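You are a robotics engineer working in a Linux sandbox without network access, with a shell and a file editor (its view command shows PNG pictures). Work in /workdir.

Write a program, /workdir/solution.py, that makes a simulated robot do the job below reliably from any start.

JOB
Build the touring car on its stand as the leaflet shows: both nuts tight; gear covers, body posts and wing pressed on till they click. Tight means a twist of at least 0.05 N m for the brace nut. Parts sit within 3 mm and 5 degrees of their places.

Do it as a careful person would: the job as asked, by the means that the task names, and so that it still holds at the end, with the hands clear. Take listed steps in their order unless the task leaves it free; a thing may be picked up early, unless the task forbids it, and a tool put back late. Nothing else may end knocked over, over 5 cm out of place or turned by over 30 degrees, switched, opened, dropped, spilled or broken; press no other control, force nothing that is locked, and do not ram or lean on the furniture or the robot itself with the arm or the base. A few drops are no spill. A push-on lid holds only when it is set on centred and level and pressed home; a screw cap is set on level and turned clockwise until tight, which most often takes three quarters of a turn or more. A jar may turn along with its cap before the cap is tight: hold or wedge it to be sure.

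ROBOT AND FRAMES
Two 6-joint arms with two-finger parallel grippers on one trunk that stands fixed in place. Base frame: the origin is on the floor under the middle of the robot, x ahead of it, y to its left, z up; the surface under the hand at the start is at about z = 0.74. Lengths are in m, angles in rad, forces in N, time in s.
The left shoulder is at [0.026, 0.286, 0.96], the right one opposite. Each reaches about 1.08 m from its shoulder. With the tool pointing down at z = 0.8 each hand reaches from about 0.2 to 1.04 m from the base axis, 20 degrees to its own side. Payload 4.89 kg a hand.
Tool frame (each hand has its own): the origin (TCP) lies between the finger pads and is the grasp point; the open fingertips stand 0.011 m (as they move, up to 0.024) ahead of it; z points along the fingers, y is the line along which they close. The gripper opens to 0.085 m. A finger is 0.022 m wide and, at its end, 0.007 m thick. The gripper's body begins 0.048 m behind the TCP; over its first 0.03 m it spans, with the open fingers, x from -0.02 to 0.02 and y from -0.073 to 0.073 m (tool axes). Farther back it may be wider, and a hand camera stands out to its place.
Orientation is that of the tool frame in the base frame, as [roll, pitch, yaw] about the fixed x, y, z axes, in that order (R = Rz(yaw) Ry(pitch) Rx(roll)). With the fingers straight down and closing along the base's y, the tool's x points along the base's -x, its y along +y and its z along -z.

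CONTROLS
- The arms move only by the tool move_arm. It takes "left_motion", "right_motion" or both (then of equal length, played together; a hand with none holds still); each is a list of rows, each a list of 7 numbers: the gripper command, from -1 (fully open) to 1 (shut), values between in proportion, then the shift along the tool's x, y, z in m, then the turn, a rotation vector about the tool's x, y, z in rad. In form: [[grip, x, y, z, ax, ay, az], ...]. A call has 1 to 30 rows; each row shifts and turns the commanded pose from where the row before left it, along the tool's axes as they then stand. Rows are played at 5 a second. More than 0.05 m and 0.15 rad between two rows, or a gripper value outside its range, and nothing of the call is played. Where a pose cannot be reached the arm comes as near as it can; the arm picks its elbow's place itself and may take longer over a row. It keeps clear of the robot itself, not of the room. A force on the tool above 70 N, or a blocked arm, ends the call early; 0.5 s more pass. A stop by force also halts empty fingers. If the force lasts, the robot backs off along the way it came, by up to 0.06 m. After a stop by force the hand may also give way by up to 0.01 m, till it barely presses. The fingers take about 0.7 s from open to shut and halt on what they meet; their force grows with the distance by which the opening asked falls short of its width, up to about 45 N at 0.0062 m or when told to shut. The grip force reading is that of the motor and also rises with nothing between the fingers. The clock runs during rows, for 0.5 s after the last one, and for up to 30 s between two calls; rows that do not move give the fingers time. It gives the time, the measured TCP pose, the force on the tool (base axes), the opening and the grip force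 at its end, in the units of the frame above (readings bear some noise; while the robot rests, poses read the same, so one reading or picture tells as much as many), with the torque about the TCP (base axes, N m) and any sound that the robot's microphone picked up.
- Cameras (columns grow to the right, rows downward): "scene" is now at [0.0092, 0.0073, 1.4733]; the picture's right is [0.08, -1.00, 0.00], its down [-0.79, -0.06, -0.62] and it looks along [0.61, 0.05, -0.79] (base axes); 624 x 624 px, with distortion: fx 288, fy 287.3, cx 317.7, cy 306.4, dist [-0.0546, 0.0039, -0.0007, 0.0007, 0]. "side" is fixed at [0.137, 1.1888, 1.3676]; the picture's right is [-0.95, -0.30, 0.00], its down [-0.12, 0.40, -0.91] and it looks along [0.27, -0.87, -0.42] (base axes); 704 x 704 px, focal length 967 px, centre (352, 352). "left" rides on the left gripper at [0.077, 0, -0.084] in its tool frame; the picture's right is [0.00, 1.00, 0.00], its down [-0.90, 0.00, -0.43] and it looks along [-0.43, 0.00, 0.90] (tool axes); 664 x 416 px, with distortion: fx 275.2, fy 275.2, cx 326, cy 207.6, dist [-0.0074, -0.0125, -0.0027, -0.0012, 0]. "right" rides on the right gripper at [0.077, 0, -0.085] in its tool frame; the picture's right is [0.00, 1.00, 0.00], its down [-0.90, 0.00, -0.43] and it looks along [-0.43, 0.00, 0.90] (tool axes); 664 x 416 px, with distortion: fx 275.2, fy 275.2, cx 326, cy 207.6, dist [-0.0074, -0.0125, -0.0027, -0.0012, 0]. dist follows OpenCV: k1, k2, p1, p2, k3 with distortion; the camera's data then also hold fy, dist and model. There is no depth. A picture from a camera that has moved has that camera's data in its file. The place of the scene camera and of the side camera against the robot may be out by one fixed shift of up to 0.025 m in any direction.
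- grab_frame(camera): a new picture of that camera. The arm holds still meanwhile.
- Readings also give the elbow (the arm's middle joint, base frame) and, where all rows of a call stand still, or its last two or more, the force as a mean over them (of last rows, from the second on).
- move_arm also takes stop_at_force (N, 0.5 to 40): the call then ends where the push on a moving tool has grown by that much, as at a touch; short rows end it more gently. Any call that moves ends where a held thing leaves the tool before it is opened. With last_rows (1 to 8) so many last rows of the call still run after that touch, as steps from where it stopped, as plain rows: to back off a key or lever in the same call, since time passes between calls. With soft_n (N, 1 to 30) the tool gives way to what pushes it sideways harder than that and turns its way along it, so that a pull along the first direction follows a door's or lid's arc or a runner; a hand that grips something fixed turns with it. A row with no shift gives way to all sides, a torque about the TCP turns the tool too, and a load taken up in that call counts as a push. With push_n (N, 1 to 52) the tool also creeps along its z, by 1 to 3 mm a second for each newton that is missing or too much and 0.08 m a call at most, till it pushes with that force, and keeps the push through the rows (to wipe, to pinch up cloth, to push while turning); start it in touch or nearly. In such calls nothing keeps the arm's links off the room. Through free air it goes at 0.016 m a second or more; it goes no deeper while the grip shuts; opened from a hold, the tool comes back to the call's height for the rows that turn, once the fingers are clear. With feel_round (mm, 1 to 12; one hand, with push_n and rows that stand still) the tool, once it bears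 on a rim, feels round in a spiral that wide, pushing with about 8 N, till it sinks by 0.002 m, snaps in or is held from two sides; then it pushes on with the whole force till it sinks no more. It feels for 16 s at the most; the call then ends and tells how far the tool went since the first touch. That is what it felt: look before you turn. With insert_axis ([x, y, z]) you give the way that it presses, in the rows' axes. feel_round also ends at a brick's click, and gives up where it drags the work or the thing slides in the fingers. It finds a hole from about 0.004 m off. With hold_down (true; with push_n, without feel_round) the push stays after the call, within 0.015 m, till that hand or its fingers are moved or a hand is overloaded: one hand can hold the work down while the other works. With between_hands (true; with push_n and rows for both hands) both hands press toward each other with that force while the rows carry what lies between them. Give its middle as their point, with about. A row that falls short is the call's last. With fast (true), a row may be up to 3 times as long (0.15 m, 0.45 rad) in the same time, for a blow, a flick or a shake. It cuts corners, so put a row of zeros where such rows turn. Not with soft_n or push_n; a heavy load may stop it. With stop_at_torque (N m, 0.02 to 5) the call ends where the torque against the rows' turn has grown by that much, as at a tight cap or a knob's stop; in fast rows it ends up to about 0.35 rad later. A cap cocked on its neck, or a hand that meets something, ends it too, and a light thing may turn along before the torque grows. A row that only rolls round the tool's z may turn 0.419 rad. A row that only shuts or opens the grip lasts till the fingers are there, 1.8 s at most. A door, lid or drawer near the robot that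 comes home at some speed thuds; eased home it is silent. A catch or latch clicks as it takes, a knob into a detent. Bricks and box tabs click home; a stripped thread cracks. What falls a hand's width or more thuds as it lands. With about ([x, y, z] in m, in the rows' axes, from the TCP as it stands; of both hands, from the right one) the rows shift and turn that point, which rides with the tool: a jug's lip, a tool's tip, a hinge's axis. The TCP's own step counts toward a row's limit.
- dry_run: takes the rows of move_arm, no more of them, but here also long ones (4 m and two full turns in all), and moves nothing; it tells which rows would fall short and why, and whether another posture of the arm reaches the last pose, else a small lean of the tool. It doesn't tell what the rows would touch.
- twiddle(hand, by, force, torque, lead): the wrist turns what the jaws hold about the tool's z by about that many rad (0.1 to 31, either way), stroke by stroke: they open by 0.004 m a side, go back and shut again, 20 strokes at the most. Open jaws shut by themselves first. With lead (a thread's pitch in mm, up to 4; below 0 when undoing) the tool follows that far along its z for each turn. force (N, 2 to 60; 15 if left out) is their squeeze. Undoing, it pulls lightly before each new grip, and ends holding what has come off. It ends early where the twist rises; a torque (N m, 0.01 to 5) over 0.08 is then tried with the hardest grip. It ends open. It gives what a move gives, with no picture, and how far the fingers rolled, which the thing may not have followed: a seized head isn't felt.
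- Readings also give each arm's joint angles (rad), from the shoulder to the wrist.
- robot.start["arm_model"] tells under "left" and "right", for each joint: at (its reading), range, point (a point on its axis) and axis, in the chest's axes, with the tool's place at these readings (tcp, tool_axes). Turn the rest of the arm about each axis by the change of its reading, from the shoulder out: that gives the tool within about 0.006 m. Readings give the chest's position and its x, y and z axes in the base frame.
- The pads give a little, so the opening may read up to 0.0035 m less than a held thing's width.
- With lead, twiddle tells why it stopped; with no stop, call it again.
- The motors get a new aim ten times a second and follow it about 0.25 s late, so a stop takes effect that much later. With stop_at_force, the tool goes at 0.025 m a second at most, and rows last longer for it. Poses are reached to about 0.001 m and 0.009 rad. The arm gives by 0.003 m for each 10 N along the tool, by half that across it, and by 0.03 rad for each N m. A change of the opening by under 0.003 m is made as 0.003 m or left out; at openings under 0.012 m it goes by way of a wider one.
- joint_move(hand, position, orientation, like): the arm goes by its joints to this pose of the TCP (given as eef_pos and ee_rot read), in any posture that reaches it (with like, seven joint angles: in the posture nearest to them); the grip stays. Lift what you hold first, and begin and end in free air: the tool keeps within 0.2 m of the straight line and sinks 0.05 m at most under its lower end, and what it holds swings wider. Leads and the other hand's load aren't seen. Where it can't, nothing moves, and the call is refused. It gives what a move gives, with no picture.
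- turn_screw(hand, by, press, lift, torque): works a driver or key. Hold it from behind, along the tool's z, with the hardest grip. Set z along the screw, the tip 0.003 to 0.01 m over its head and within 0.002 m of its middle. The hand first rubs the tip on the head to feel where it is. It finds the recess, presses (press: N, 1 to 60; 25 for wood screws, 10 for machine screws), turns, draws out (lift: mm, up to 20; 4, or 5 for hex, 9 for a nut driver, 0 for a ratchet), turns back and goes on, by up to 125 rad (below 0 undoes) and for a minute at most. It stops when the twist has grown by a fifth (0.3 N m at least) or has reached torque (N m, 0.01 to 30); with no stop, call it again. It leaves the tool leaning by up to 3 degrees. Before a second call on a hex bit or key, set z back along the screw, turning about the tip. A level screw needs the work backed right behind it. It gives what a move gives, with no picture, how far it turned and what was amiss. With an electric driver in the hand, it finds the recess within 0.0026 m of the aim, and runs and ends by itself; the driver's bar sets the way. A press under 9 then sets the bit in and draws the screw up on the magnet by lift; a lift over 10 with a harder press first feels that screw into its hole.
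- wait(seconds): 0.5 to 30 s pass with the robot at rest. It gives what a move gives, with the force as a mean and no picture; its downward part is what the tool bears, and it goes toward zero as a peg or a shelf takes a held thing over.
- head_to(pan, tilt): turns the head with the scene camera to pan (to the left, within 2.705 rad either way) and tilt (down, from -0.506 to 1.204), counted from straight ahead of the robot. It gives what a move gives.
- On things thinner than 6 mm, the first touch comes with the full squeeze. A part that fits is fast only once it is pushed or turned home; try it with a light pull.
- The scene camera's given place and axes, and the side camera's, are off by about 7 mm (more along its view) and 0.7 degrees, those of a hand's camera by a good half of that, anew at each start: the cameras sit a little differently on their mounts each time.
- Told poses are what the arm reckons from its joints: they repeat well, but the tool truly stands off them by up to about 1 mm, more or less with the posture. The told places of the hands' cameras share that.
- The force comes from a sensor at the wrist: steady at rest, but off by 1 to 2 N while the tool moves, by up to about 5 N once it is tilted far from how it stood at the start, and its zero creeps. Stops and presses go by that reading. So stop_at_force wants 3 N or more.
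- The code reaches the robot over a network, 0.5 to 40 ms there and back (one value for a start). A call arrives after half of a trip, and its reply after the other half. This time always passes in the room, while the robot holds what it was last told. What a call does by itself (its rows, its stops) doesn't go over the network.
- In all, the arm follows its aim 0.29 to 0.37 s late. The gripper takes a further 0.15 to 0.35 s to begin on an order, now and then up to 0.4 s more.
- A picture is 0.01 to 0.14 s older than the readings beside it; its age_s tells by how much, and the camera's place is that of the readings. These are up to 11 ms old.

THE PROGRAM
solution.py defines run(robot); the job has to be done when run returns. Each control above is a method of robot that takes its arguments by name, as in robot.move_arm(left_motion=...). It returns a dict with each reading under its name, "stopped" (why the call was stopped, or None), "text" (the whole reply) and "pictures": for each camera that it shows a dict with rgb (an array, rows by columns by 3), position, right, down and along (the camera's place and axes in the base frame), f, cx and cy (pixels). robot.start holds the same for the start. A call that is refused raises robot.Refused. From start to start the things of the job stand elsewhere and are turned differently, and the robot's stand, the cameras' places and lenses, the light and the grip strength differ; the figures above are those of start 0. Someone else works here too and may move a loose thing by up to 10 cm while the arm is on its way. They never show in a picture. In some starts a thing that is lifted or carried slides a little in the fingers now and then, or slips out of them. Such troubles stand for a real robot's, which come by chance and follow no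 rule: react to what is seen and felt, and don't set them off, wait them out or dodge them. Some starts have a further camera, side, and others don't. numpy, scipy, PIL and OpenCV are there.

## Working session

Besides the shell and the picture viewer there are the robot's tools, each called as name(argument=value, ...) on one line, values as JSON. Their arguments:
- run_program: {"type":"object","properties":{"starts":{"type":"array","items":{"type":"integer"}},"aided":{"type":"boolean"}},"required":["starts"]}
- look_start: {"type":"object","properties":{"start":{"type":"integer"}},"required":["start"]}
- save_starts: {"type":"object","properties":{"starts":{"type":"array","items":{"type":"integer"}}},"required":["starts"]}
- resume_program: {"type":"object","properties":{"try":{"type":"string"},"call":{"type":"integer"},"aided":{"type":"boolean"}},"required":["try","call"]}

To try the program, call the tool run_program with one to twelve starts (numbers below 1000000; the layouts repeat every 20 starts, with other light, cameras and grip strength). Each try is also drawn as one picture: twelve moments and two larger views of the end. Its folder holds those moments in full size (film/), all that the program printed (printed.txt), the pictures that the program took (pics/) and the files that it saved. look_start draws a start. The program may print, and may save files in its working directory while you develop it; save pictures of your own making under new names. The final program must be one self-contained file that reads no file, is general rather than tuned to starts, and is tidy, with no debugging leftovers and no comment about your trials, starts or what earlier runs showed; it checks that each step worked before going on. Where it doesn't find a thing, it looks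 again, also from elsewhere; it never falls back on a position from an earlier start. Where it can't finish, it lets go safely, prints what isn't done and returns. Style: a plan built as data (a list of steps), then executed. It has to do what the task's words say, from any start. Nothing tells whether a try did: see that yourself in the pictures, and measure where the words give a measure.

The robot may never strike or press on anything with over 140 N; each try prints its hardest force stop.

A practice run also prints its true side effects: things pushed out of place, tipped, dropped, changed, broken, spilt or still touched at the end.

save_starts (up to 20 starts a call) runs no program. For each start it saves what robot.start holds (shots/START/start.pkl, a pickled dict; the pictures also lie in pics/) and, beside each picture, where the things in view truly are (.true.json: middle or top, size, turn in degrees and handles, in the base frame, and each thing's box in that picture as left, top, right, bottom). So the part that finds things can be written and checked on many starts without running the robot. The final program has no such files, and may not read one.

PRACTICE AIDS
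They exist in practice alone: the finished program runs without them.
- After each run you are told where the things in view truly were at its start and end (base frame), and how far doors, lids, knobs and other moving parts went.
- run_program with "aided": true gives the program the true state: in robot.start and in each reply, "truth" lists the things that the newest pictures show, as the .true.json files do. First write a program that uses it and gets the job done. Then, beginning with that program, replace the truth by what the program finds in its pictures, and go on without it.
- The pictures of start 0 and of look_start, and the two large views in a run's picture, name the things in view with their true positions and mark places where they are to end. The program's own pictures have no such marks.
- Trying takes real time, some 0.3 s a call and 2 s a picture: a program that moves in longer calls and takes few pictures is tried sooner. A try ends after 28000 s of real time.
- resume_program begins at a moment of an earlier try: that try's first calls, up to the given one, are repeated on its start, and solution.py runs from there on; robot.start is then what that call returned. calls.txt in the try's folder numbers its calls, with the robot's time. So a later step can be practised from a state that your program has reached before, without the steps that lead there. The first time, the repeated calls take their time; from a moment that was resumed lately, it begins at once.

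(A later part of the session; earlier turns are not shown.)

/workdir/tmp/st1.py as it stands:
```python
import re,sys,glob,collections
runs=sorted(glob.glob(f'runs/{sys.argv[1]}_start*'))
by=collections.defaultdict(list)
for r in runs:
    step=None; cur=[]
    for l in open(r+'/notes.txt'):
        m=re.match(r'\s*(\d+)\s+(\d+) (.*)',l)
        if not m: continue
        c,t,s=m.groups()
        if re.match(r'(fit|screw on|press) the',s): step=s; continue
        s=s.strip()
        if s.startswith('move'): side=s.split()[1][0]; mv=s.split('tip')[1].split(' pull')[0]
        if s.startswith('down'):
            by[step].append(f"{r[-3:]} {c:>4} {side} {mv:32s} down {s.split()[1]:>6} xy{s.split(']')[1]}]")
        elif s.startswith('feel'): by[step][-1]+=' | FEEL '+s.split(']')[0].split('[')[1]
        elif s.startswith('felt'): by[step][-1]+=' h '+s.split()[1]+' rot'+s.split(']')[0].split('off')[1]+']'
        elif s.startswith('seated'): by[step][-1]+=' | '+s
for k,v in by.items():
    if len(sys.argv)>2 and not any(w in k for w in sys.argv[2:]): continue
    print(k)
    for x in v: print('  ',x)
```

```bash
cd /workdir && sed -n 1,400p runs/016_start107/notes.txt | cut -c1-190 | sed -n 20,330p
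```

```text
  54    97   found post 0.70 ([-355.0 -95.6 6.4] 90 -42) 0
  54    97   found post 0.65 ([192.3 -62.7 6.7] 90 -95) 0
  54    97 fit the battery at (14, -35, 22)
  61   132   located battery 0.77 ([-290.6 -196.9 8.8] 1 180) (0.35 0.02)
  61   132   move right seat c1.3 w30+12/8 tip[0.0 0.0 10.0] lean 1/0 pull 0
  67   149     before grasp [-0.6 0.2 -0.0] 0.08 0.52 0.88
  71   155     gripped 30.0 of 30 off [-0.1 -0.2 0.1] [0.2 -0.2 -0.0] [-0.1 0.1 -0.4]
  74   158     load ((([-0.2 -0.0 0.0] -0.95) 43.9 0.43 0.85) (([-0.7 -0.1 1.6] -0.89) 66.5 0.62 0.86))
  77   167     car [0.3 -0.0 -0.3] [-0.1 -0.1 -0.0] 0.39 1335
  77   167     load ((([-0.5 -0.0 -0.1] 0.19) 48.6 0.44 0.86) (([0.0 -0.0 -0.0] 5.15) 36.4 0.32 0.86))
  79   170     down 2.52 off [0.1 0.2 -0.1] [-0.3 -0.5] [0.4 -0.8 0.4]
  80   178     feel 3 8 [0.2 -2.2 -4.9] [-0.2 -0.1 5.9] it sank and bears again, or is held from two sides; the comm ( [0.0004, -0.0021, -0.0046])
  80   178     felt -2.36 off [-0.5 -1.0 -1.1] [2.7 0.1]
  83   181     car [1.6 0.1 -0.0] [0.3 -0.0 0.7] 0.41 1617
  83   181     seated [-0.3 -0.1 -0.1] 0.30 0.66 0.90
  83   181 fit the brace at (14, -35, 41)
  93   204   located brace 0.71 ([-186.6 -217.1 5.8] 0 -146) (0.50 0.00)
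  93   204   move right seat c3.3 w8+7/8 tip[-14.0 0.0 5.0] lean 0/0 pull 0
 100   225     before grasp [-0.3 -0.1 -0.0] 0.24 0.67 0.86
 104   231     gripped 8.00 of 8 off [0.2 -0.9 0.3] [0.0 -0.2 0.1] [-0.6 0.5 -0.0]
 107   233     load ((([-0.2 -0.0 -0.0] -0.68) 94.5 0.53 0.74) (([-1.2 0.0 14.9] 9.13) 42.8 0.21 0.80))
 110   238     car [-0.1 0.1 -0.3] [0.4 0.1 0.0] 0.42 1400
 110   238     load ((([0.0 0.1 0.1] 0.41) 76.5 0.43 0.72) (([1.0 0.1 6.0] 17.6) 62.6 0.30 0.74))
 112   242     down 0.50 off [-0.1 0.1 -0.0] [-0.1 -0.0] [-0.7 -0.4 0.5]
 115   245     car [0.2 0.0 -0.2] [0.1 -0.1 0.0] 0.41 1474
 115   245     seated [-0.1 -0.1 0.2] 0.50 0.62 0.82
 115   245 screw on the nut at (-32, -35, 45)
 125   267   located nut 0.71 ([-340.3 -46.2 6.5] 0 113) (0.74 0.00)
 125   267   move left seat c2.8 w16+12/8 tip[0.0 0.0 4.0] lean 0/0 pull 0
 130   280     before grasp [-0.1 -0.1 -0.0] 0.00 0.44 0.78
 133   285     gripped 15.6 of 16 off [0.0 0.3 -0.4] [-0.0 -0.1 -0.0] [0.1 -0.8 -0.1]
 136   287     load ((([-0.2 -0.0 0.0] 0.62) 41.0 0.59 0.67) (([-0.3 -0.0 0.9] 39.4) 19.0 0.24 0.68))
 140   298     car [-0.4 0.2 0.3] [-0.2 0.4 0.2] 0.52 1089
 140   298     load ((([-0.5 -0.0 -0.0] 0.27) 30.6 0.45 0.62) (([-0.0 -0.0 -0.0] 23.3) 22.2 0.29 0.63))
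 142   301     down -2.27 off [-0.0 -0.0 0.2] [-0.5 0.3] [-0.7 0.8 0.9]
 143   365     twiddle 20.4 False (: 7)
 144   426     twiddle 15.7 False (: 6)
 145   451     twiddle 1.87 True (: 3 stopped: the twist at the wrist rose to the torque asked for)
 147   453     car [-1.2 -0.2 0.5] [-0.5 0.0 -1.0] 0.53 1402
 147   453     seated [-0.7 -0.1 0.0] 0.15 0.58 0.61
 147   453 screw on the nut at (60, -35, 45)
 156   472   located nut 0.53 ([332.3 -141.7 6.4] 0 91) (0.72 0.00)
 156   472   move right seat c2.8 w16+12/8 tip[0.0 0.0 4.0] lean 0/0 pull 0
 160   481     before grasp [0.1 -0.6 -0.0] 0.00 0.53 0.84
 164   486     gripped 15.6 of 16 off [-0.4 0.4 0.3] [0.1 -0.2 -0.2] [-0.7 0.8 0.0]
 167   489     load ((([-0.2 -0.0 -0.0] -0.12) 31.0 0.44 0.75) (([-0.9 0.0 0.5] 31.4) 20.9 0.25 0.78))
 170   497     car [-0.0 0.1 -0.1] [0.0 -0.1 -0.3] 0.42 1015
 170   497     load ((([-0.3 0.0 0.0] 0.66) 34.8 0.50 0.65) (([-0.2 -0.0 -0.0] 23.5) 15.1 0.19 0.65))
 172   500     down -2.95 off [0.0 0.2 0.0] [0.2 0.2] [-0.4 0.2 -0.1]
 173   560     twiddle 16.1 False (: 6)
 174   621     twiddle 15.7 False (: 6)
 175   666     twiddle 6.81 True (: 5 stopped: the twist at the wrist rose to the torque asked for)
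 177   668     car [1.3 0.0 0.2] [-0.3 -0.2 -0.3] 0.43 1662
 177   668     seated [-0.2 -1.0 -0.0] 0.22 0.59 0.71
 177   668 fit the control at (-16.5, 33, 22)
 185   682   located control 0.69 ([-57.5 -217.0 10.0] 0 -88) (0.88 0.00)
 185   682   move right seat c2.0 w30+12/8 tip[0.0 4.0 13.0] lean 0/0 pull 0
 189   692     before grasp [0.1 0.4 -0.0] 0.02 0.58 0.83
 192   697     gripped 30.0 of 30 off [0.2 -0.1 0.2] [0.1 0.1 0.2] [-0.5 0.4 0.3]
 195   699     load ((([0.0 0.0 0.2] -1.53) 178.4 0.50 0.81) (([-0.7 -0.0 1.4] -0.41) 186.7 0.52 0.83))
 198   706     car [-0.4 -0.5 0.3] [0.1 -0.1 -0.1] 0.41 1968
 198   706     load ((([-0.7 0.0 0.1] -0.32) 148.4 0.41 0.84) (([-0.1 0.0 -0.1] 6.96) 136.1 0.39 0.86))
 200   710     down -0.42 off [0.0 0.0 -0.2] [-0.5 0.5] [0.5 1.2 0.7]
 203   714     car [0.1 -0.2 -0.0] [-0.0 0.0 0.0] 0.39 2119
 203   714     seated [-0.1 -0.4 -0.3] 0.69 0.58 0.93
 203   714 fit the servo at (-55.3, 33, 22)
 210   725   located servo 0.61 ([-9.5 -196.9 16.5] 1 0) (1.08 0.01)
 210   725   move right seat c1.4 w32+12/8 tip[-0.1 0.0 11.0] lean 1/0 pull 0
 215   737     before grasp [-0.0 -0.1 -0.0] 0.99 0.43 0.79
 219   743     gripped 31.9 of 32 off [-0.1 0.8 0.1] [0.2 -0.3 0.0] [-0.4 0.6 -0.1]
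 222   745     load ((([-0.4 -0.0 0.0] -0.07) 39.6 0.34 0.80) (([0.4 -0.0 -1.4] -0.24) 35.0 0.32 0.78))
 225   750     car [-0.6 -0.2 -0.4] [0.1 -0.1 -0.1] 0.40 905
 225   750     load ((([0.5 -0.0 0.1] 0.77) 35.5 0.31 0.78) (([0.5 -0.0 0.1] 0.77) 35.5 0.31 0.78))
 227   754     down 0.11 off [0.0 -0.1 -0.1] [-0.4 0.2] [-0.4 0.5 0.5]
 230   757     car [0.3 0.1 -0.1] [0.2 0.1 0.0] 0.42 1039
 230   757     seated [-0.3 0.7 0.0] 1.51 0.37 0.77
 230   757 fit the receiver at (-56, -35, 22)
 236   768   located receiver 0.74 ([25.6 -81.5 7.1] 0 -94) (1.07 0.00)
 236   768   move right seat c1.8 w26+12/8 tip[0.0 0.0 9.0] lean 0/0 pull 0
 240   777     before grasp [0.2 0.1 -0.0] 0.72 0.61 0.95
 243   782     gripped 26.0 of 26 off [0.1 -0.4 -0.1] [-0.0 0.1 -0.1] [-0.2 0.8 0.0]
 246   784     load ((([-0.3 -0.0 -0.1] -0.23) 26.5 0.52 0.81) (([2.3 0.0 -3.1] 0.30) 21.7 0.43 0.81))
 249   791     car [-0.0 0.1 -0.1] [0.1 0.2 -0.1] 0.40 800
 249   791     load ((([0.7 0.0 0.1] 0.02) 16.0 0.31 0.22) (([-5.4 -0.0 -1.7] 47.0) 9.46 0.16 0.32))
 251   794     down -1.02 off [0.2 0.1 -0.2] [0.3 0.5] [-0.5 1.0 0.7]
 254   798     car [-0.2 -0.1 -0.1] [0.1 0.1 0.0] 0.40 1048
 254   798     seated [0.5 0.2 0.0] 0.36 0.63 0.66
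 254   798 fit the motor at (30, 27.1, 41.6)
 261   810   located motor 0.62 ([66.0 -216.0 13.4] 0 11) (1.93 0.01)
 261   810   move right seat c3.7 w54+12/8 tip[5.0 2.0 1.0] lean 0/0 pull 0
 266   822     before grasp [0.2 -0.2 -0.0] 0.15 0.45 0.79
 270   828     gripped 54.0 of 54 off [0.1 -0.1 0.2] [-0.2 -0.2 -0.1] [-0.5 0.9 0.3]
 273   830     load ((([-0.7 -0.1 -0.1] 0.08) 62.5 0.36 0.81) (([-2.6 -0.1 3.1] 10.1) 70.7 0.39 0.85))
 276   836     car [0.6 0.5 0.7] [-0.2 -0.4 0.1] 0.40 1754
 276   836     load ((([0.6 -0.1 -0.0] 0.23) 52.6 0.31 0.71) (([-3.4 0.1 7.5] 4.90) 38.3 0.21 0.71))
 278   840     down -0.91 off [0.2 -0.2 0.0] [-0.7 0.8] [-0.8 0.7 -0.3]
 281   844     car [-0.4 0.1 -0.2] [-0.1 -0.0 -0.0] 0.40 1825
 281   844     seated [0.5 0.2 -0.2] 0.34 0.44 0.73
 281   844 fit the axle at (-100, 0, 41.6)
 289   862   located axle 0.59 ([-240.9 -0.3 30.2] 0 180) (1.24 0.00)
 289   862   move left seat c3.9 w6+12/8 tip[0.0 -31.0 -8.0] lean 0/0 pull 0
 294   873     before grasp [0.1 0.2 -0.0] 0.12 0.41 0.74
 296   877     gripped 6.10 of 6 off [0.2 -0.4 -0.1] [0.0 0.0 0.0] [-0.1 -0.6 0.2]
 299   880     load ((([-0.3 0.3 0.0] -0.64) 202.7 0.35 0.69) (([-1.3 0.2 2.8] -1.16) 171.7 0.30 0.71))
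 302   889     car [0.3 -0.2 -0.2] [0.1 0.2 0.2] 0.52 1529
 302   889     load ((([0.2 -0.5 -0.0] 0.39) 176.3 0.31 0.58) (([-0.2 -0.3 1.4] -6.61) 164.0 0.29 0.59))
 304   894     down -0.13 off [0.2 -0.3 -0.1] [0.2 -0.3] [0.3 -0.5 0.5]
 307   897     car [0.2 -0.1 -0.1] [-0.0 -0.0 -0.0] 0.50 1566
 307   897     seated [-0.3 0.0 0.4] 0.94 0.40 0.54
 307   897 fit the axle at (100, 0, 41.6)
 316   918   located axle 0.58 ([242.9 -0.9 30.0] 4 180) (1.98 0.00)
 316   918   move right seat c3.9 w6+12/8 tip[0.0 -31.0 -8.0] lean 0/0 pull 0
 320   928     before grasp [0.3 0.2 -0.0] 0.07 0.32 0.74
 323   933     gripped 6.10 of 6 off [-0.3 -0.2 0.0] [0.2 0.1 0.2] [0.1 0.9 0.4]
 326   935     load ((([0.0 0.1 0.0] 0.59) 147.4 0.27 0.67) (([-0.6 0.1 2.9] 5.03) 182.7 0.31 0.68))
 330   941     car [-0.5 0.4 0.2] [-0.2 0.0 -0.1] 0.44 1394
 330   941     load ((([-0.1 0.1 0.0] -0.09) 176.6 0.30 0.70) (([-0.2 0.1 -0.2] -2.71) 151.0 0.26 0.70))
 332   947     down -2.10 off [-0.1 0.2 -0.1] [-0.2 0.4] [0.0 1.2 1.0]
 335   950     car [0.2 -0.1 0.1] [-0.1 -0.0 -0.1] 0.44 1398
 335   950     seated [0.5 -0.7 0.6] 0.42 0.35 0.62
 335   950 fit the shaft at (0, 0, 41.5)
 343   962   located shaft 0.67 ([267.5 -198.2 21.3] 1 0) (0.31 0.00)
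 343   962   move right seat c4.8 w6+12/4 tip[-6.7 0.0 -6.0] lean 0/0 pull 0
 347   975     before grasp [0.1 0.2 -0.0] 0.13 0.45 0.79
 351   981     gripped 5.50 of 6 off [0.1 0.3 -0.6] [-0.1 0.2 -0.1] [-0.1 1.0 0.5]
 354   983     load ((([0.1 0.1 -0.0] -0.39) 80.6 0.35 0.68) (([-0.1 0.2 4.5] 0.81) 84.3 0.34 0.70))
 357   988     car [-0.1 -0.1 -0.5] [0.1 -0.0 -0.0] 0.40 482
 357   988     load ((([-0.4 -0.0 -0.1] -0.27) 95.6 0.41 0.67) (([-0.5 -0.0 1.5] -0.14) 96.1 0.41 0.67))
 359   993     down 0.79 off [0.0 -0.2 -0.2] [-0.6 0.0] [-0.1 1.5 0.3]
 362   997     car [0.1 -0.0 -0.2] [0.2 0.0 0.0] 0.38 544
 362   997     seated [-0.3 0.4 -0.2] 0.40 0.39 0.83
 362   997 fit the cover at (-100, 0, 46.75)
 372  1017   located cover 0.72 ([-361.0 18.0 6.6] 0 141) (0.78 0.00)
 372  1017   move left seat c1.3 w40+12/8 tip[0.0 0.0 3.5] lean 0/0 pull 0
 377  1028     before grasp [0.2 0.5 -0.0] 0.37 0.64 0.87
 381  1034     gripped 39.5 of 40 off [0.3 -0.9 0.0] [0.0 0.2 0.1] [0.3 0.0 -0.3]
 384  1037     load ((([-1.2 -0.0 -0.0] 0.72) 49.4 0.50 0.81) (([-2.7 0.0 2.9] -1.91) 64.4 0.65 0.82))
 388  1044     car [-0.0 0.1 -0.5] [-0.1 -0.2 0.3] 0.48 726
 388  1044     load ((([0.1 0.0 -0.1] 0.03) 56.6 0.57 0.66) (([-2.1 -0.0 0.1] 5.89) 29.7 0.31 0.68))
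 390  1046     down 1.47 off [0.2 -0.1 -0.1] [-0.4 0.1] [0.8 2.5 1.3]
 391  1055     feel 3 8 [-3.2 1.0 -3.6] [0.9 1.6 6.9] it sank and bears again, or is held from two sides; the comm ( [-0.0031, 0.0012, -0.0037])
 391  1055     felt -2.11 off [0.7 -0.8 -2.2] [-1.7 -3.0]
 394  1059     car [-0.5 -0.4 0.6] [0.0 0.6 1.4] 0.46 858
 394  1059     seated [0.0 -0.1 -0.5] 1.05 0.51 0.79
 394  1059 fit the cover at (100, 0, 46.75)
 404  1081   located cover 0.69 ([368.8 -47.1 5.8] 13 -143) (1.43 0.07)
 404  1081   move right seat c1.3 w40+12/8 tip[0.0 0.0 0.5] lean 13/0 pull 0
 408  1091     before grasp [-0.1 -0.3 -0.0] 0.16 0.75 0.91
 411  1096     gripped 39.5 of 40 off [-0.2 0.4 -0.4] [0.0 -0.0 -0.1] [-0.2 0.9 0.8]
 414  1099     load ((([0.1 -0.0 -0.0] -0.25) 52.6 0.51 0.78) (([-1.7 0.0 2.8] -1.11) 41.7 0.39 0.80))
 417  1105     car [0.6 0.6 -0.3] [-0.1 -0.6 -0.2] 0.37 506
 417  1105     load ((([0.3 -0.0 0.1] 0.32) 62.3 0.59 0.53) (([-3.9 0.0 2.7] 4.86) 21.0 0.20 0.55))
 419  1108     down -0.71 off [0.2 0.0 -0.1] [-0.0 -0.5] [0.4 1.2 0.7]
 422  1112     car [-0.2 -0.2 0.4] [-0.0 -0.1 -0.1] 0.38 524
 422  1112     seated [0.0 -0.1 -0.4] 1.11 0.44 0.72
 422  1112 press the covers home
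 430  1133     touch left True [0.7 -0.1 2.1] [0.4 0.4 1.2]
 431  1135     touch right True [-0.7 -0.1 0.8] [-0.7 1.3 0.8]
 432  1136     press (([0.7 -0.1 2.0] [0.1 0.8 3.6]) ([-0.6 -0.1 0.6] [-1.0 1.0 4.1])) ()
 433  1137     press (([0.9 -0.2 1.8] [-0.6 1.1 8.3]) ([-0.5 0.0 0.4] [-2.0 0.7 9.1])) ()
 434  1139     press (([1.1 -0.3 1.7] [-1.1 1.3 11.7]) ([-0.4 -0.3 0.3] [-2.2 2.3 12.7])) ()
 435  1140     press (([0.8 0.0 1.6] [1.2 -0.9 14.8]) ([-0.3 -0.2 0.2] [-1.5 0.5 15.9])) ()
 436  1141     press (([0.7 0.1 0.5] [-2.5 1.6 18.0]) ([-0.4 -0.5 -0.6] [-2.6 1.5 18.9])) (heard: snap, snap)
 442  1152 fit the deck at (0, 0, 61.5)
 447  1163   located deck 0.71 ([-0.4 -130.8 14.5] 0 180) (1.05 0.00)
 447  1163   move right seat c1.3 w10+12/8 tip[0.0 0.0 4.0] lean 0/0 pull 0
 451  1173     before grasp [0.5 0.0 -0.0] 0.09 0.59 0.74
 453  1177     gripped 10.1 of 10 off [0.1 -0.2 0.4] [-0.0 0.0 0.0] [-0.3 1.2 0.3]
 456  1179     load ((([0.1 -0.1 0.1] -0.98) 76.6 0.68 0.52) (([0.1 -0.1 0.1] -1.10) 76.6 0.68 0.52))
 460  1188     car [-0.2 -0.1 -0.4] [0.0 0.0 0.2] 0.43 668
 460  1188     load ((([-0.6 0.2 -0.1] 1.05) 40.8 0.36 0.51) (([-3.2 -0.1 1.5] -3.91) 46.4 0.40 0.52))
 462  1192     down 2.33 off [0.1 0.1 -0.2] [0.2 0.1] [0.0 1.7 1.1]
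 463  1196     feel 3 4 [0.2 0.3 -0.4] [0.4 1.8 3.8] it sank and bears again, or is held from two sides; the comm ( [0.001, 0.0001, -0.0001])
 463  1196     felt 1.94 off [0.5 -0.2 0.1] [0.1 0.1]
 466  1200     car [0.2 -0.1 0.0] [0.1 -0.1 -0.0] 0.41 759
 466  1200     seated [1.4 0.2 0.2] 0.27 0.40 0.74
 466  1200 fit the post at (-131, 0, 64.5)
 476  1223   located post 0.75 ([-356.1 -94.6 6.4] 90 -42) (1.51 0.01)
 476  1223   move left aside c8.9 w13+12/10 tip[3.2 0.0 11.9] lean 45/45 pull 0
 481  1234     before grasp [-1.8 1.6 -0.0] 2.69 0.12 0.00
 481  1234 !! Trying again: the post is no longer where it was
 490  1250   located post 0.73 ([-320.4 -143.2 6.4] 90 -178) (60.3 2.38)
 498  1264   located post 0.72 ([-320.3 -143.1 6.9] 90 -178) (0.52 0.01)
 498  1264   move left aside c6.6 w13+12/10 tip[2.1 0.0 10.8] lean 45/45 pull 0
 503  1276     before grasp [-0.1 -0.0 -0.0] 0.12 0.51 0.89
 506  1281     gripped 12.7 of 13.0 off [0.4 -0.1 -0.7] [-0.1 0.1 -0.2] [3.2 -1.2 0.6]
 509  1283     load ((([0.0 0.1 0.0] -0.28) 36.5 0.42 0.74) (([-0.1 0.1 -0.0] 10.0) 32.9 0.50 0.75))
 513  1295     load ((([0.0 -0.1 0.0] -0.07) 36.5 0.43 0.23) (([-14.7 0.0 -6.5] -43.3) 15.0 0.27 0.59))
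 518  1303     laid ([-69.6 -219.3 17.5] 0 1)
 527  1327   located post 0.63 ([-70.3 -219.2 15.6] 0 0) (0.79 0.00)
 527  1327   move left seat c2.3 w13+12/8 tip[0.0 0.0 7.0] lean 0/0 pull 0
 533  1345     before grasp [0.5 -0.4 -0.0] 0.00 0.57 0.87
 536  1350     gripped 12.7 of 13.0 off [-0.2 -0.1 0.6] [0.3 -0.2 -0.1] [0.4 -0.1 -0.4]
 539  1352     load ((([-0.8 0.0 -0.1] -0.51) 41.7 0.45 0.73) (([-1.8 0.0 1.5] -0.03) 40.7 0.43 0.74))
 542  1357     car [0.0 0.4 0.1] [-0.1 0.0 0.2] 0.44 584
 542  1357     load ((([-0.1 -0.1 -0.0] 0.22) 40.7 0.44 0.09) (([-0.1 -0.1 -0.0] 0.22) 40.7 0.44 0.09))
 544  1361     down 1.13 off [0.2 -0.0 -0.0] [0.3 -0.3] [0.2 0.7 0.6]
 545  1365     feel 3 5 [-0.6 1.2 0.1] [0.6 0.6 4.2] it sank and bears again, or is held from two sides; the comm ( [-0.0005, 0.001, 0.0001])
 545  1365     felt 1.23 off [0.6 0.4 -0.0] [-0.7 -0.6]
 548  1369     car [-0.0 -0.2 -0.4] [-0.0 0.1 0.0] 0.45 605
 548  1369     seated [-1.0 0.1 0.1] 0.13 0.60 0.69
 548  1369 fit the post at (131, 0, 64.5)
 558  1392   located post 0.73 ([192.0 -60.7 6.3] 90 -95) (2.03 0.00)
 558  1392   move right aside c2.5 w13+12/10 tip[-5.0 0.0 10.4] lean 0/0 pull 0
 563  1404     before grasp [-0.1 -0.6 0.0] 0.61 0.52 0.86
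 567  1410     gripped 12.7 of 13.0 off [-0.5 -0.3 -0.4] [0.2 -0.1 -0.2] [0.0 1.3 0.1]
 570  1413     load ((([-0.0 0.0 -0.0] 0.83) 28.7 0.32 0.40) (([0.2 0.0 0.0] 4.87) 44.8 0.49 0.40))
 573  1420     load ((([0.2 -0.1 0.0] -0.14) 35.8 0.38 0.39) (([3.3 -0.0 7.1] 42.8) 24.3 0.26 0.63))
 578  1428     laid ([-70.5 -220.0 8.4] 90 -82)
 587  1444   located post 0.72 ([-69.4 -219.6 6.4] 90 -83) (1.15 0.01)
 587  1444   move right aside c8.9 w13+12/10 tip[3.2 0.0 11.9] lean 45/45 pull 0
 592  1457     before grasp [-0.2 -0.1 -0.0] 0.10 0.51 0.87
 595  1462     gripped 12.7 of 13.0 off [0.2 -0.1 -0.1] [-0.1 -0.1 -0.3] [0.0 2.1 -0.7]
 598  1465     load ((([-0.6 0.0 -0.1] 0.15) 42.1 0.47 0.37) (([-6.5 0.0 18.7] 14.6) 13.3 0.14 0.44))
 601  1474     load ((([-0.2 -0.1 0.0] 0.05) 39.8 0.45 0.24) (([-15.7 0.0 -9.8] 19.8) 24.1 0.24 0.70))
 606  1482     laid ([-70.2 -219.7 17.2] 0 0)
 615  1498   located post 0.66 ([-69.7 -219.9 15.6] 0 15) (0.67 0.00)
 615  1498   move right seat c1.8 w13+12/8 tip[0.0 0.0 3.0] lean 0/0 pull 0
 620  1509     before grasp [0.1 0.0 0.0] 0.00 0.43 0.84
 624  1514     gripped 13.1 of 13.0 off [-0.3 -0.4 0.1] [0.2 -0.1 0.2] [-0.3 1.2 0.1]
 627  1517     load ((([-0.5 0.1 -0.0] -1.21) 27.2 0.30 0.38) (([0.9 -0.0 10.6] -39.2) 24.4 0.29 0.67))
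 630  1524     car [-0.2 0.2 -0.1] [0.1 0.1 -0.3] 0.46 226
 630  1524     load ((([-0.6 0.0 -0.1] 0.38) 40.3 0.43 0.07) (([3.3 -0.0 -9.3] 16.3) 11.4 0.15 0.09))
 632  1526     down 7.15 off [-0.2 0.2 -0.2] [0.6 0.7] [-0.5 1.1 0.9]
 633  1529     feel 3 5 [-0.1 -0.2 -7.3] [-1.2 0.6 3.6] it sank and bears again, or is held from two sides; the comm ( [0.0002, -0.0004, -0.0069])
 633  1529     felt -0.15 off [0.3 0.2 -0.2] [0.8 0.4]
 636  1533     car [-0.1 0.6 0.1] [0.0 0.1 -0.1] 0.44 246
 636  1533     seated [0.6 0.4 0.1] 0.12 0.47 0.59
 636  1533 press the posts home
 644  1551     touch left True [0.9 -0.1 3.3] [0.6 -0.3 1.0]
 645  1553     touch right True [0.5 -0.6 2.5] [-0.1 1.3 1.0]
 646  1554     press (([0.9 -0.2 3.2] [0.6 -0.4 3.2]) ([0.8 -0.5 2.2] [-0.3 1.2 5.0])) ()
 647  1556     press (([1.1 -0.3 3.0] [0.4 -0.3 7.8]) ([0.9 -0.5 2.0] [-0.6 1.2 8.7])) ()
 648  1557     press (([0.9 0.4 2.8] [0.5 -0.2 10.6]) ([1.5 -1.0 1.6] [-0.5 1.3 12.2])) ()
 649  1558     press (([0.8 0.0 2.0] [0.5 -0.3 12.8]) ([1.1 -1.0 0.7] [-1.3 1.2 14.5])) (heard: snap, snap)
 655  1569 fit the wing at (152, 0, 51)
 663  1584   located wing 0.71 ([231.5 -127.4 18.5] 0 90) (0.23 0.00)
 663  1584   move right seat c3.1 w30+12/8 tip[6.0 22.0 22.0] lean 0/0 pull 0
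 668  1597     before grasp [0.1 -0.2 -0.0] 0.05 0.58 0.94
 671  1602     gripped 30.0 of 30 off [-0.5 0.5 -0.0] [-0.1 0.0 0.1] [-0.6 1.3 0.0]
 674  1605     load ((([-0.5 0.0 0.2] 0.24) 130.5 0.66 0.91) (([-2.1 -0.0 4.6] -4.41) 72.4 0.36 0.93))
 677  1612     car [-0.6 -0.1 0.1] [-0.1 -0.0 0.2] 0.43 582
 677  1612     load ((([-0.2 -0.0 0.0] -0.08) 133.2 0.67 0.93) (([-1.4 -0.0 2.9] 0.48) 53.3 0.26 0.94))
 679  1615     down 0.25 off [-0.0 0.2 -0.0] [-0.4 -0.2] [0.2 1.3 0.8]
 682  1619     car [0.0 -0.2 0.1] [-0.1 0.2 -0.1] 0.41 669
 682  1619     seated [-0.8 -0.1 -0.1] 0.67 0.62 0.94
 682  1619 press the wing home
 689  1638     touch left True [-1.2 0.3 1.7] [0.2 -0.4 -0.4]
 690  1640     touch right True [-0.3 -0.1 2.6] [-0.5 1.9 0.7]
 691  1641     press (([-1.2 0.3 1.6] [0.3 -0.3 2.3]) ([-0.1 0.1 2.4] [-1.1 1.7 5.0])) ()
 692  1642     press (([-1.2 0.2 1.4] [-0.8 0.1 7.3]) ([0.1 0.3 2.3] [-1.6 1.7 8.9])) ()
 693  1643     press (([-1.2 0.2 1.3] [-1.5 0.6 10.7]) ([0.3 0.9 1.8] [-0.4 2.2 11.5])) ()
 694  1645     press (([-1.3 0.2 1.3] [-0.0 0.6 13.3]) ([0.2 1.2 1.4] [-0.9 2.5 15.2])) ()
 695  1646     press (([-1.3 0.3 1.2] [-0.4 -0.9 18.0]) ([-0.1 1.3 1.0] [-2.8 0.3 18.6])) (heard: snap)
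 703  1659 fit the bumper at (-151.5, 0, 22)
 711  1676   located bumper 0.78 ([-232.5 -132.7 8.0] 0 90) (0.45 0.00)
 711  1676   move left seat c4.6 w25+12/8 tip[-1.5 -30.0 7.0] lean 0/0 pull 0
 716  1688     before grasp [-0.2 -0.2 0.0] 0.14 0.74 0.90
 719  1693     gripped 19.2 of 25 off [0.0 -0.2 0.0] [0.0 -0.1 0.2] [0.5 -0.4 -0.6]
 722  1696     load ((([0.7 0.0 0.0] -0.23) 45.1 0.25 0.68) (([-0.3 0.0 27.4] 9.94) 78.2 0.35 0.85))
 728  1707     car [0.9 -0.6 1.1] [0.1 -0.2 0.4] 0.46 616
 728  1707     load ((([-0.1 -0.1 0.0] 0.55) 62.8 0.28 0.81) (([-6.3 -0.1 1.3] -0.18) 65.5 0.31 0.83))
 730  1712     down -3.31 off [-0.1 -0.1 0.3] [-0.2 -0.2] [1.3 -1.0 -0.4]
 733  1716     car [-0.1 0.0 -0.1] [-0.0 -0.1 -0.0] 0.47 690
 733  1716     seated [1.3 -0.7 0.1] 1.40 0.23 0.76
 733  1716 !! The car is built.
 733  1716 cpu 101.3 real 2676.7
 744  1743 cpu 101.5 real 2706.8
```

```bash
cd /workdir && cat tmp/h1.py tmp/h2.py tmp/t6.py; grep -h "twiddle" runs/016_*/notes.txt | cut -c1-220 | head -60
```

```text
import sys; sys.path.insert(0,'/workdir/tools')
from dev import *
loadsrc(*ALL)
import glob,collections
rng=np.random.default_rng(0); out=[]
def grid(*spans): return np.array(list(itertools.product(*[np.linspace(-a,a,2*round(a/s)+1) if a else [0] for a,s in spans])))
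for r in (sorted(glob.glob('runs/016_start*'))+['runs/013_start4'])[int(sys.argv[1])::2]:
    R=Run(r.split('/')[1]); last=None
    for e in R.log:
        if e['tag'].startswith('grasp'): last=None
        if not e['tag'].startswith('load'): continue
        kind=KINDS[e['tag'].split()[1]]; v=R.views(e)[0]; tool=v.hand.pose; b=R.bench(e); things=b.things()
        if last is None: last=inverse(tool)@R.items(e)[1][1]
        nominal=tool@last; t=time.time()
        L=Likeness(kind.shape,kind.key,[v],things,moved(nominal,kind.shape.middle),grain=0.7)
        p0,w0=fit(kind.shape,nominal,[v],(0.5,0.1,0.02,1e-3,1e-3,1e-3),things,axes=tool[:3,:3])
        step=min(3*DEG,1.2/kind.shape.radius); 
        starts=sweep(kind.shape,nominal,v,things,grid((12,.8),(0,0),(8,1.3))@tool[:3,:3].T,[turn(tool[:3,1],a) for a in np.arange(-14,15)*max(step,1.5*DEG)],4)
        fits=[fit(kind.shape,s,[v],(1,0.1,1,1e-3,0.03,1e-3),things,axes=tool[:3,:3],reaches=(3,2,1.5,1.5)) for s in starts]
        rec=dict(run=r[-3:],call=e['call'],kind=kind.name,h0=(slid(kind,tool,nominal,p0),w0.sum(),len(w0),L(p0),p0),h1=[(slid(kind,tool,nominal,p),w.sum(),len(w),L(p),p) for p,w in fits],t=time.time()-t,nominal=nominal)
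        out.append(rec)
pickle.dump(out,open(f'tmp/h1_{sys.argv[1]}.pkl','wb'))
import pickle,numpy as np,collections
R=sum((pickle.load(open(f'tmp/h1_{k}.pkl','rb')) for k in(0,1)),[])
print(len(R),np.mean([r['t'] for r in R]))
by=collections.defaultdict(list)
for r in R:
    n=max(h[2] for h in [r['h0']]+r['h1']); sc=lambda h:(h[1]-0.2*h[2])/n+0.5*h[3]
    b=max(r['h1'],key=sc); by[r['kind']].append((sc(b)-sc(r['h0']),r,b))
f=lambda h:f"x{h[0][0][0]:+.1f} z{h[0][0][2]:+.1f} p{h[0][1]:+.0f} w{h[1]/h[2]:.2f} L{h[3]:.2f}"
for k,v in by.items():
    v.sort(key=lambda t:-t[0]); print(k,len(v),'gain pct',np.percentile([t[0] for t in v],[10,50,90]).round(2),'median x,z,p',np.median([[t[2][0][0][0],t[2][0][0][2],t[2][0][1]] for t in v],0).round(1),'x0 sd',np.std([t[1]['h0'][0][0][0] for t in v]).round(2), 'w0',np.percentile([t[1]['h0'][1]/t[1]['h0'][2] for t in v],[0,50]).round(2))
    for g,r,b in v[:4]: print(f"    {r['run']} {r['call']:4d} gain {g:.2f} | {f(r['h0'])} | {f(b)}")
import sys; sys.path.insert(0,'/workdir/tools')
from dev import *
loadsrc('a_geom','b_shapes','c_kinds','d_hand','c_view','e_find')
M=pickle.load(open('data/mounts.pkl','rb'))
if len(sys.argv)==1:
    for k in KINDS.values(): print(k.name,[u.round(2).tolist() for u in k.ups],round(k.key_area))
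R={}
for k in eval(sys.argv[1]) if len(sys.argv)>1 else [0]:
    D,hands,V=load(k,M); car=pose_of(D['C'],turn(Z,-90*DEG)); V=[v for v in V if v.tag=='survey']
    bench=Bench(M[k]['leftcar']); bench.mat,w=fit(FIXTURES,bench.mat,V,(2,2,.5,1e-4,1e-4,.01),[(CHASSIS,bench.car)]); things=bench.things()
    t0=time.time(); line=f'{k}: '; R[k]=[]
    for kind in KINDS.values():
        n=2 if kind.name in('axle','cover','nut','post') else 1
        t=time.time(); res=search(kind,V,bench,things,n); line+=f'{kind.name[:4]}'
        if len(res)<n: line+=' MISSING'
        for sc,p in res[:n]:
            things.append((kind.shape,p)); R[k].append((kind.name,p,sc)); c=moved(p,kind.shape.middle)
            tr=[t for t in D['things'] if NAMES[t['name']]==kind.name]; line+=f' {sc:.2f}'.replace('0.','.')
            if tr:
                t_=min(tr,key=lambda t:np.linalg.norm(np.array(t['centre'])*1e3-c)); e=np.linalg.norm(np.array(t_['centre'])*1e3-c)
                tilt=angle_between(p[:3,2],Z)/DEG; bad=e>3.5 and not(kind.name=='post' and e>100)
                if kind.spin is None or kind.spin[2]: bad|= e<100 and abs(tilt-t_['tilt'])>9
                if kind.spin is None: bad|=abs((heading(p)/DEG-t_['yaw']+(90 if kind.twin else 180))%(180 if kind.twin else 360)-(90 if kind.twin else 180))>5
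                if bad: line+=f'!!(e{(c-np.array(t_["centre"])*1e3).round().astype(int)} tilt{tilt:.0f}/{t_["tilt"]} yaw{heading(p)/DEG:.0f}/{t_["yaw"]:.0f})'
        if len(res)>n and res[n][0]>0: line+=f'/{res[n][0]:.2f}'.replace('0.','.')
        line+=' '
    import re; line=' '.join(re.findall(r'^\d+:|[a-z]+[ .0-9]*!!\(.*?\)|[a-z]+[ .0-9]*/\.[3-9]\d|axle \S+ \S+|\S+ MISSING',line))
    print(line,f'{time.time()-t0:.0f}s',flush=True)
    pickle.dump(R[k],open(f'data/found{k}.pkl','wb'))
 193   412     twiddle 7.59 False (: 3 stopped: the grip shut on nothing)
 194   414     twiddle 0.00 False (: 0 stopped: the jaws are shut, and hold nothing)
 195   416     twiddle 0.00 False (: 0 stopped: the jaws are shut, and hold nothing)
 196   419     twiddle 0.00 False (: 0 stopped: the jaws are shut, and hold nothing)
 197   421     twiddle 0.00 False (: 0 stopped: the jaws are shut, and hold nothing)
 198   423     twiddle 0.00 False (: 0 stopped: the jaws are shut, and hold nothing)
 199   425     twiddle 0.00 False (: 0 stopped: the jaws are shut, and hold nothing)
 150   369     twiddle 20.4 False (: 7)
 151   432     twiddle 15.7 False (: 6)
 152   456     twiddle 2.23 True (: 3 stopped: the twist at the wrist rose to the torque asked for)
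 181   571     twiddle 16.1 False (: 6)
 182   633     twiddle 15.7 False (: 6)
 183   687     twiddle 6.65 True (: 6 stopped: the twist at the wrist rose to the torque asked for)
 132   336     twiddle 20.6 False (: 7)
 133   399     twiddle 15.7 False (: 6)
 134   465     twiddle 6.54 False (: 6 stopped: the grip shut on nothing)
 135   467     twiddle 0.00 False (: 0 stopped: the jaws are shut, and hold nothing)
 136   469     twiddle 0.00 False (: 0 stopped: the jaws are shut, and hold nothing)
 143   365     twiddle 20.4 False (: 7)
 144   426     twiddle 15.7 False (: 6)
 145   451     twiddle 1.87 True (: 3 stopped: the twist at the wrist rose to the torque asked for)
 173   560     twiddle 16.1 False (: 6)
 174   621     twiddle 15.7 False (: 6)
 175   666     twiddle 6.81 True (: 5 stopped: the twist at the wrist rose to the torque asked for)
 132   335     twiddle 16.8 False (: 6)
 133   396     twiddle 15.7 False (: 6)
 134   441     twiddle 6.67 True (: 5 stopped: the twist at the wrist rose to the torque asked for)
 163   552     twiddle 16.4 False (: 6)
 164   613     twiddle 15.7 False (: 6)
 165   659     twiddle 6.67 True (: 5 stopped: the twist at the wrist rose to the torque asked for)
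 133   340     twiddle 16.8 False (: 6)
 134   401     twiddle 15.7 False (: 6)
 135   437     twiddle 5.32 True (: 4 stopped: the twist at the wrist rose to the torque asked for)
 180   584     twiddle 16.1 False (: 6)
 181   644     twiddle 15.7 False (: 6)
 182   690     twiddle 6.67 True (: 5 stopped: the twist at the wrist rose to the torque asked for)
 155   380     twiddle 20.8 False (: 7)
 156   441     twiddle 15.7 False (: 6)
 157   487     twiddle 6.67 True (: 5 stopped: the twist at the wrist rose to the torque asked for)
 187   601     twiddle 16.4 False (: 6)
 188   663     twiddle 15.7 False (: 6)
 189   708     twiddle 6.41 True (: 5 stopped: the twist at the wrist rose to the torque asked for)
```

```bash
cd /workdir && python tmp/st1.py 016 nut cover | cut -c1-200; grep -h "before grasp" runs/016_*/notes.txt runs/013*/notes.txt | awk '{print $(NF-1), $NF}' | sort -k2 -n | head -12 | tr '\n' ';'; echo; grep -h "before grasp" runs/016_*/notes.txt runs/013*/notes.txt | awk '{print $(NF-1), $NF}' | sort -k1 -n | head -14 | tr '\n' ';'; echo; grep -n -B12 -A2 "grip shut on nothing" runs/016_*/notes.txt | cut -c6-190
```

```text
screw on the nut at (-32, -35, 45)
   100  191 l [0.0 0.0 4.0] lean 0/0           down   3.30 xy [-0.1 0.3] | FEEL -2.5 -1.2 -6.5 h -3.14 rot [0.6 -0.1 -0.5] | seated [0.7 -0.6 0.0] 0.08 0.52 0.47
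   101  149 l [0.0 0.0 4.0] lean 0/0           down  -2.81 xy [0.2 0.2] | seated [-0.6 0.0 0.0] 0.11 0.63 0.66
   106  131 r [0.0 0.0 6.0] lean 22/0          down  -0.40 xy [0.4 -0.1] | seated [-0.4 -0.7 -0.0] 0.14 0.49 0.61
   107  142 l [0.0 0.0 4.0] lean 0/0           down  -2.27 xy [-0.5 0.3] | seated [-0.7 -0.1 0.0] 0.15 0.58 0.61
   112  131 l [0.0 0.0 4.0] lean 0/0           down  -2.20 xy [0.4 -0.6] | seated [-0.6 -0.5 -0.0] 0.18 0.59 0.67
   116  132 l [0.0 0.0 4.0] lean 0/0           down  -3.48 xy [0.1 -0.6] | seated [-0.3 0.2 0.0] 0.11 0.48 0.71
   119  154 l [0.0 0.0 4.0] lean 0/0           down  -0.12 xy [0.1 -0.1] | seated [-0.7 -0.3 -0.0] 0.08 0.42 0.68
screw on the nut at (60, -35, 45)
   101  180 r [0.0 0.0 4.0] lean 0/0           down  -2.93 xy [0.3 0.2] | seated [-0.1 -1.0 -0.0] 0.02 0.61 0.70
   107  172 r [0.0 0.0 4.0] lean 0/0           down  -2.95 xy [0.2 0.2] | seated [-0.2 -1.0 -0.0] 0.22 0.59 0.71
   112  162 r [0.0 0.0 4.0] lean 0/0           down   0.39 xy [-0.0 -0.2] | seated [-0.2 -0.9 -0.0] 0.09 0.58 0.69
   116  179 r [0.0 0.0 4.0] lean 0/0           down  -2.74 xy [-0.0 -0.2] | seated [-0.2 -0.6 0.0] 0.13 0.53 0.71
   119  186 r [0.0 0.0 4.0] lean 0/0           down  -2.68 xy [0.4 0.0] | seated [0.0 -0.8 0.0] 0.08 0.60 0.71
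fit the cover at (-100, 0, 46.75)
   101  424 l [0.0 0.0 3.5] lean 9/0           down   0.88 xy [-0.5 0.2] | FEEL 0.6 -2.4 -1.4 h -0.51 rot [0.0 -0.2 1.4] | seated [3.1 0.0 -0.3] 1.30 0.37 0.62
   107  390 l [0.0 0.0 3.5] lean 0/0           down   1.47 xy [-0.4 0.1] | FEEL -3.2 1.0 -3.6 h -2.11 rot [0.7 -0.8 -2.2] | seated [0.0 -0.1 -0.5] 1.05 0.51 0.79
   112  446 l [0.0 0.0 3.5] lean 0/0           down  -0.51 xy [-0.3 -0.2] | seated [-0.2 0.3 -0.5] 1.09 0.49 0.71
   116  399 l [0.0 0.0 3.5] lean 12/0          down  -0.23 xy [0.1 0.3] | seated [-0.3 0.4 0.0] 0.92 0.50 0.73
   119  436 l [0.0 0.0 5.5] lean 20/0          down   1.68 xy [-0.1 -0.0] | FEEL 0.1 1.6 -3.5 h -1.82 rot [-0.2 0.4 -0.8] | seated [-0.0 0.1 -0.5] 0.97 0.44 0.71
fit the cover at (100, 0, 46.75)
   107  419 r [0.0 0.0 0.5] lean 13/0          down  -0.71 xy [-0.0 -0.5] | seated [0.0 -0.1 -0.4] 1.11 0.44 0.72
   112  477 r [0.0 0.0 5.5] lean 15/0          down   1.08 xy [0.1 -0.1] | FEEL -0.1 -0.7 -2.9 h -1.82 rot [-0.1 -0.2 1.1] | seated [-0.2 0.7 -0.5] 0.61 0.42 0.69
   116  428 r [0.0 0.0 0.5] lean 9/0           down   0.47 xy [0.2 0.5] | seated [-0.3 0.3 -0.7] 0.75 0.54 0.68
   119  467 r [0.0 0.0 3.5] lean 8/0           down   1.73 xy [-0.0 -0.1] | FEEL -1.7 -1.2 -3.7 h -1.95 rot [1.0 0.3 1.2] | seated [-0.2 0.4 -0.5] 0.93 0.44 0.67
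0.10 0.00;0.12 0.00;0.12 0.00;0.12 0.28;0.53 0.48;0.53 0.48;0.51 0.49;0.51 0.49;0.52 0.49;0.57 0.49;0.23 0.52;0.62 0.57;
0.10 0.00;0.12 0.00;0.12 0.00;0.12 0.28;0.23 0.52;0.24 0.71;0.27 0.69;0.28 0.85;0.29 0.76;0.31 0.65;0.31 0.66;0.31 0.71;0.31 0.85;0.32 0.74;
016_start100/notes.txt-59- 161   322     load ((([0.3 -0.1 0.0] -0.45) 37.0 0.50 0.83) (([0.3 -0.1 1.5] 6.66) 33.5 0.45 0.86))
016_start100/notes.txt-60- 165   329     laid ([55.8 -220.8 6.8] 0 -90)
016_start100/notes.txt-61- 174   343   located nut 0.71 ([55.1 -220.6 6.3] 0 -74) (0.81 0.00)
016_start100/notes.txt-62- 174   343   move left seat c2.8 w16+12/8 tip[0.0 0.0 4.0] lean 0/0 pull 0
016_start100/notes.txt-63- 179   355     before grasp [-0.0 -0.2 0.0] 0.00 0.56 0.84
016_start100/notes.txt-64- 183   360     gripped 16.0 of 16 off [-0.3 -0.2 0.6] [-0.2 0.3 -0.0] [0.0 0.1 0.3]
016_start100/notes.txt-65- 186   363     load ((([-0.6 0.0 -0.1] -0.49) 38.2 0.54 0.81) (([-0.1 -0.0 -1.5] -23.1) 13.8 0.20 0.83))
016_start100/notes.txt-66- 189   369     car [-0.4 -0.4 -0.1] [-0.4 0.5 0.0] 0.40 1229
016_start100/notes.txt-67- 189   369     load ((([0.2 -0.1 0.0] -0.27) 19.6 0.26 0.64) (([1.1 -0.0 -0.4] 15.6) 22.6 0.29 0.65))
016_start100/notes.txt-68- 191   372     down 3.30 off [0.0 0.3 0.1] [-0.1 0.3] [-0.1 -0.3 1.2]
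016_start100/notes.txt-69- 192   379     feel 3 8 [-2.5 -1.2 -6.5] [0.3 0.1 8.0] it sank and bears again, or is held from two sides; the comm ( [-0.0029, -0.0005, -0.005])
016_start100/notes.txt-70- 192   379     felt -3.14 off [0.6 -0.1 -0.5] [0.9 -2.0]
016_start100/notes.txt:71: 193   412     twiddle 7.59 False (: 3 stopped: the grip shut on nothing)
016_start100/notes.txt-72- 194   414     twiddle 0.00 False (: 0 stopped: the jaws are shut, and hold nothing)
016_start100/notes.txt-73- 195   416     twiddle 0.00 False (: 0 stopped: the jaws are shut, and hold nothing)

016_start106/notes.txt-43- 106   222     seated [0.2 -0.5 0.1] 0.29 0.60 0.80
016_start106/notes.txt-44- 106   222 screw on the nut at (-32, -35, 45)
016_start106/notes.txt-45- 115   241   located nut 0.72 ([372.7 6.8 -0.1] 22 149) (0.90 0.11)
016_start106/notes.txt-46- 115   241   move right seat c3.6 w16+12/8 tip[0.0 0.0 6.0] lean 22/0 pull 0
016_start106/notes.txt-47- 120   254     before grasp [-0.0 0.1 0.0] 0.20 0.50 0.68
016_start106/notes.txt-48- 123   259     gripped 15.7 of 16 off [-0.0 -0.2 0.4] [0.2 -0.0 -0.0] [1.1 -0.2 0.0]
016_start106/notes.txt-49- 126   262     load ((([-0.1 0.0 0.0] 0.02) 32.2 0.45 0.75) (([0.3 0.0 0.0] 31.4) 20.8 0.25 0.77))
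016_start106/notes.txt-50- 129   267     car [-0.1 0.6 1.1] [-0.3 -0.0 -0.1] 0.34 1968
016_start106/notes.txt-51- 129   267     load ((([-0.2 -0.0 0.0] 0.15) 39.9 0.56 0.66) (([-7.4 0.0 6.3] 63.0) 23.6 0.24 0.74))
016_start106/notes.txt-52- 131   270     down -0.40 off [-0.1 0.1 0.2] [0.4 -0.1] [-0.3 0.2 -0.1]
016_start106/notes.txt-53- 132   336     twiddle 20.6 False (: 7)
016_start106/notes.txt-54- 133   399     twiddle 15.7 False (: 6)
016_start106/notes.txt:55: 134   465     twiddle 6.54 False (: 6 stopped: the grip shut on nothing)
016_start106/notes.txt-56- 135   467     twiddle 0.00 False (: 0 stopped: the jaws are shut, and hold nothing)
016_start106/notes.txt-57- 136   469     twiddle 0.00 False (: 0 stopped: the jaws are shut, and hold nothing)
```

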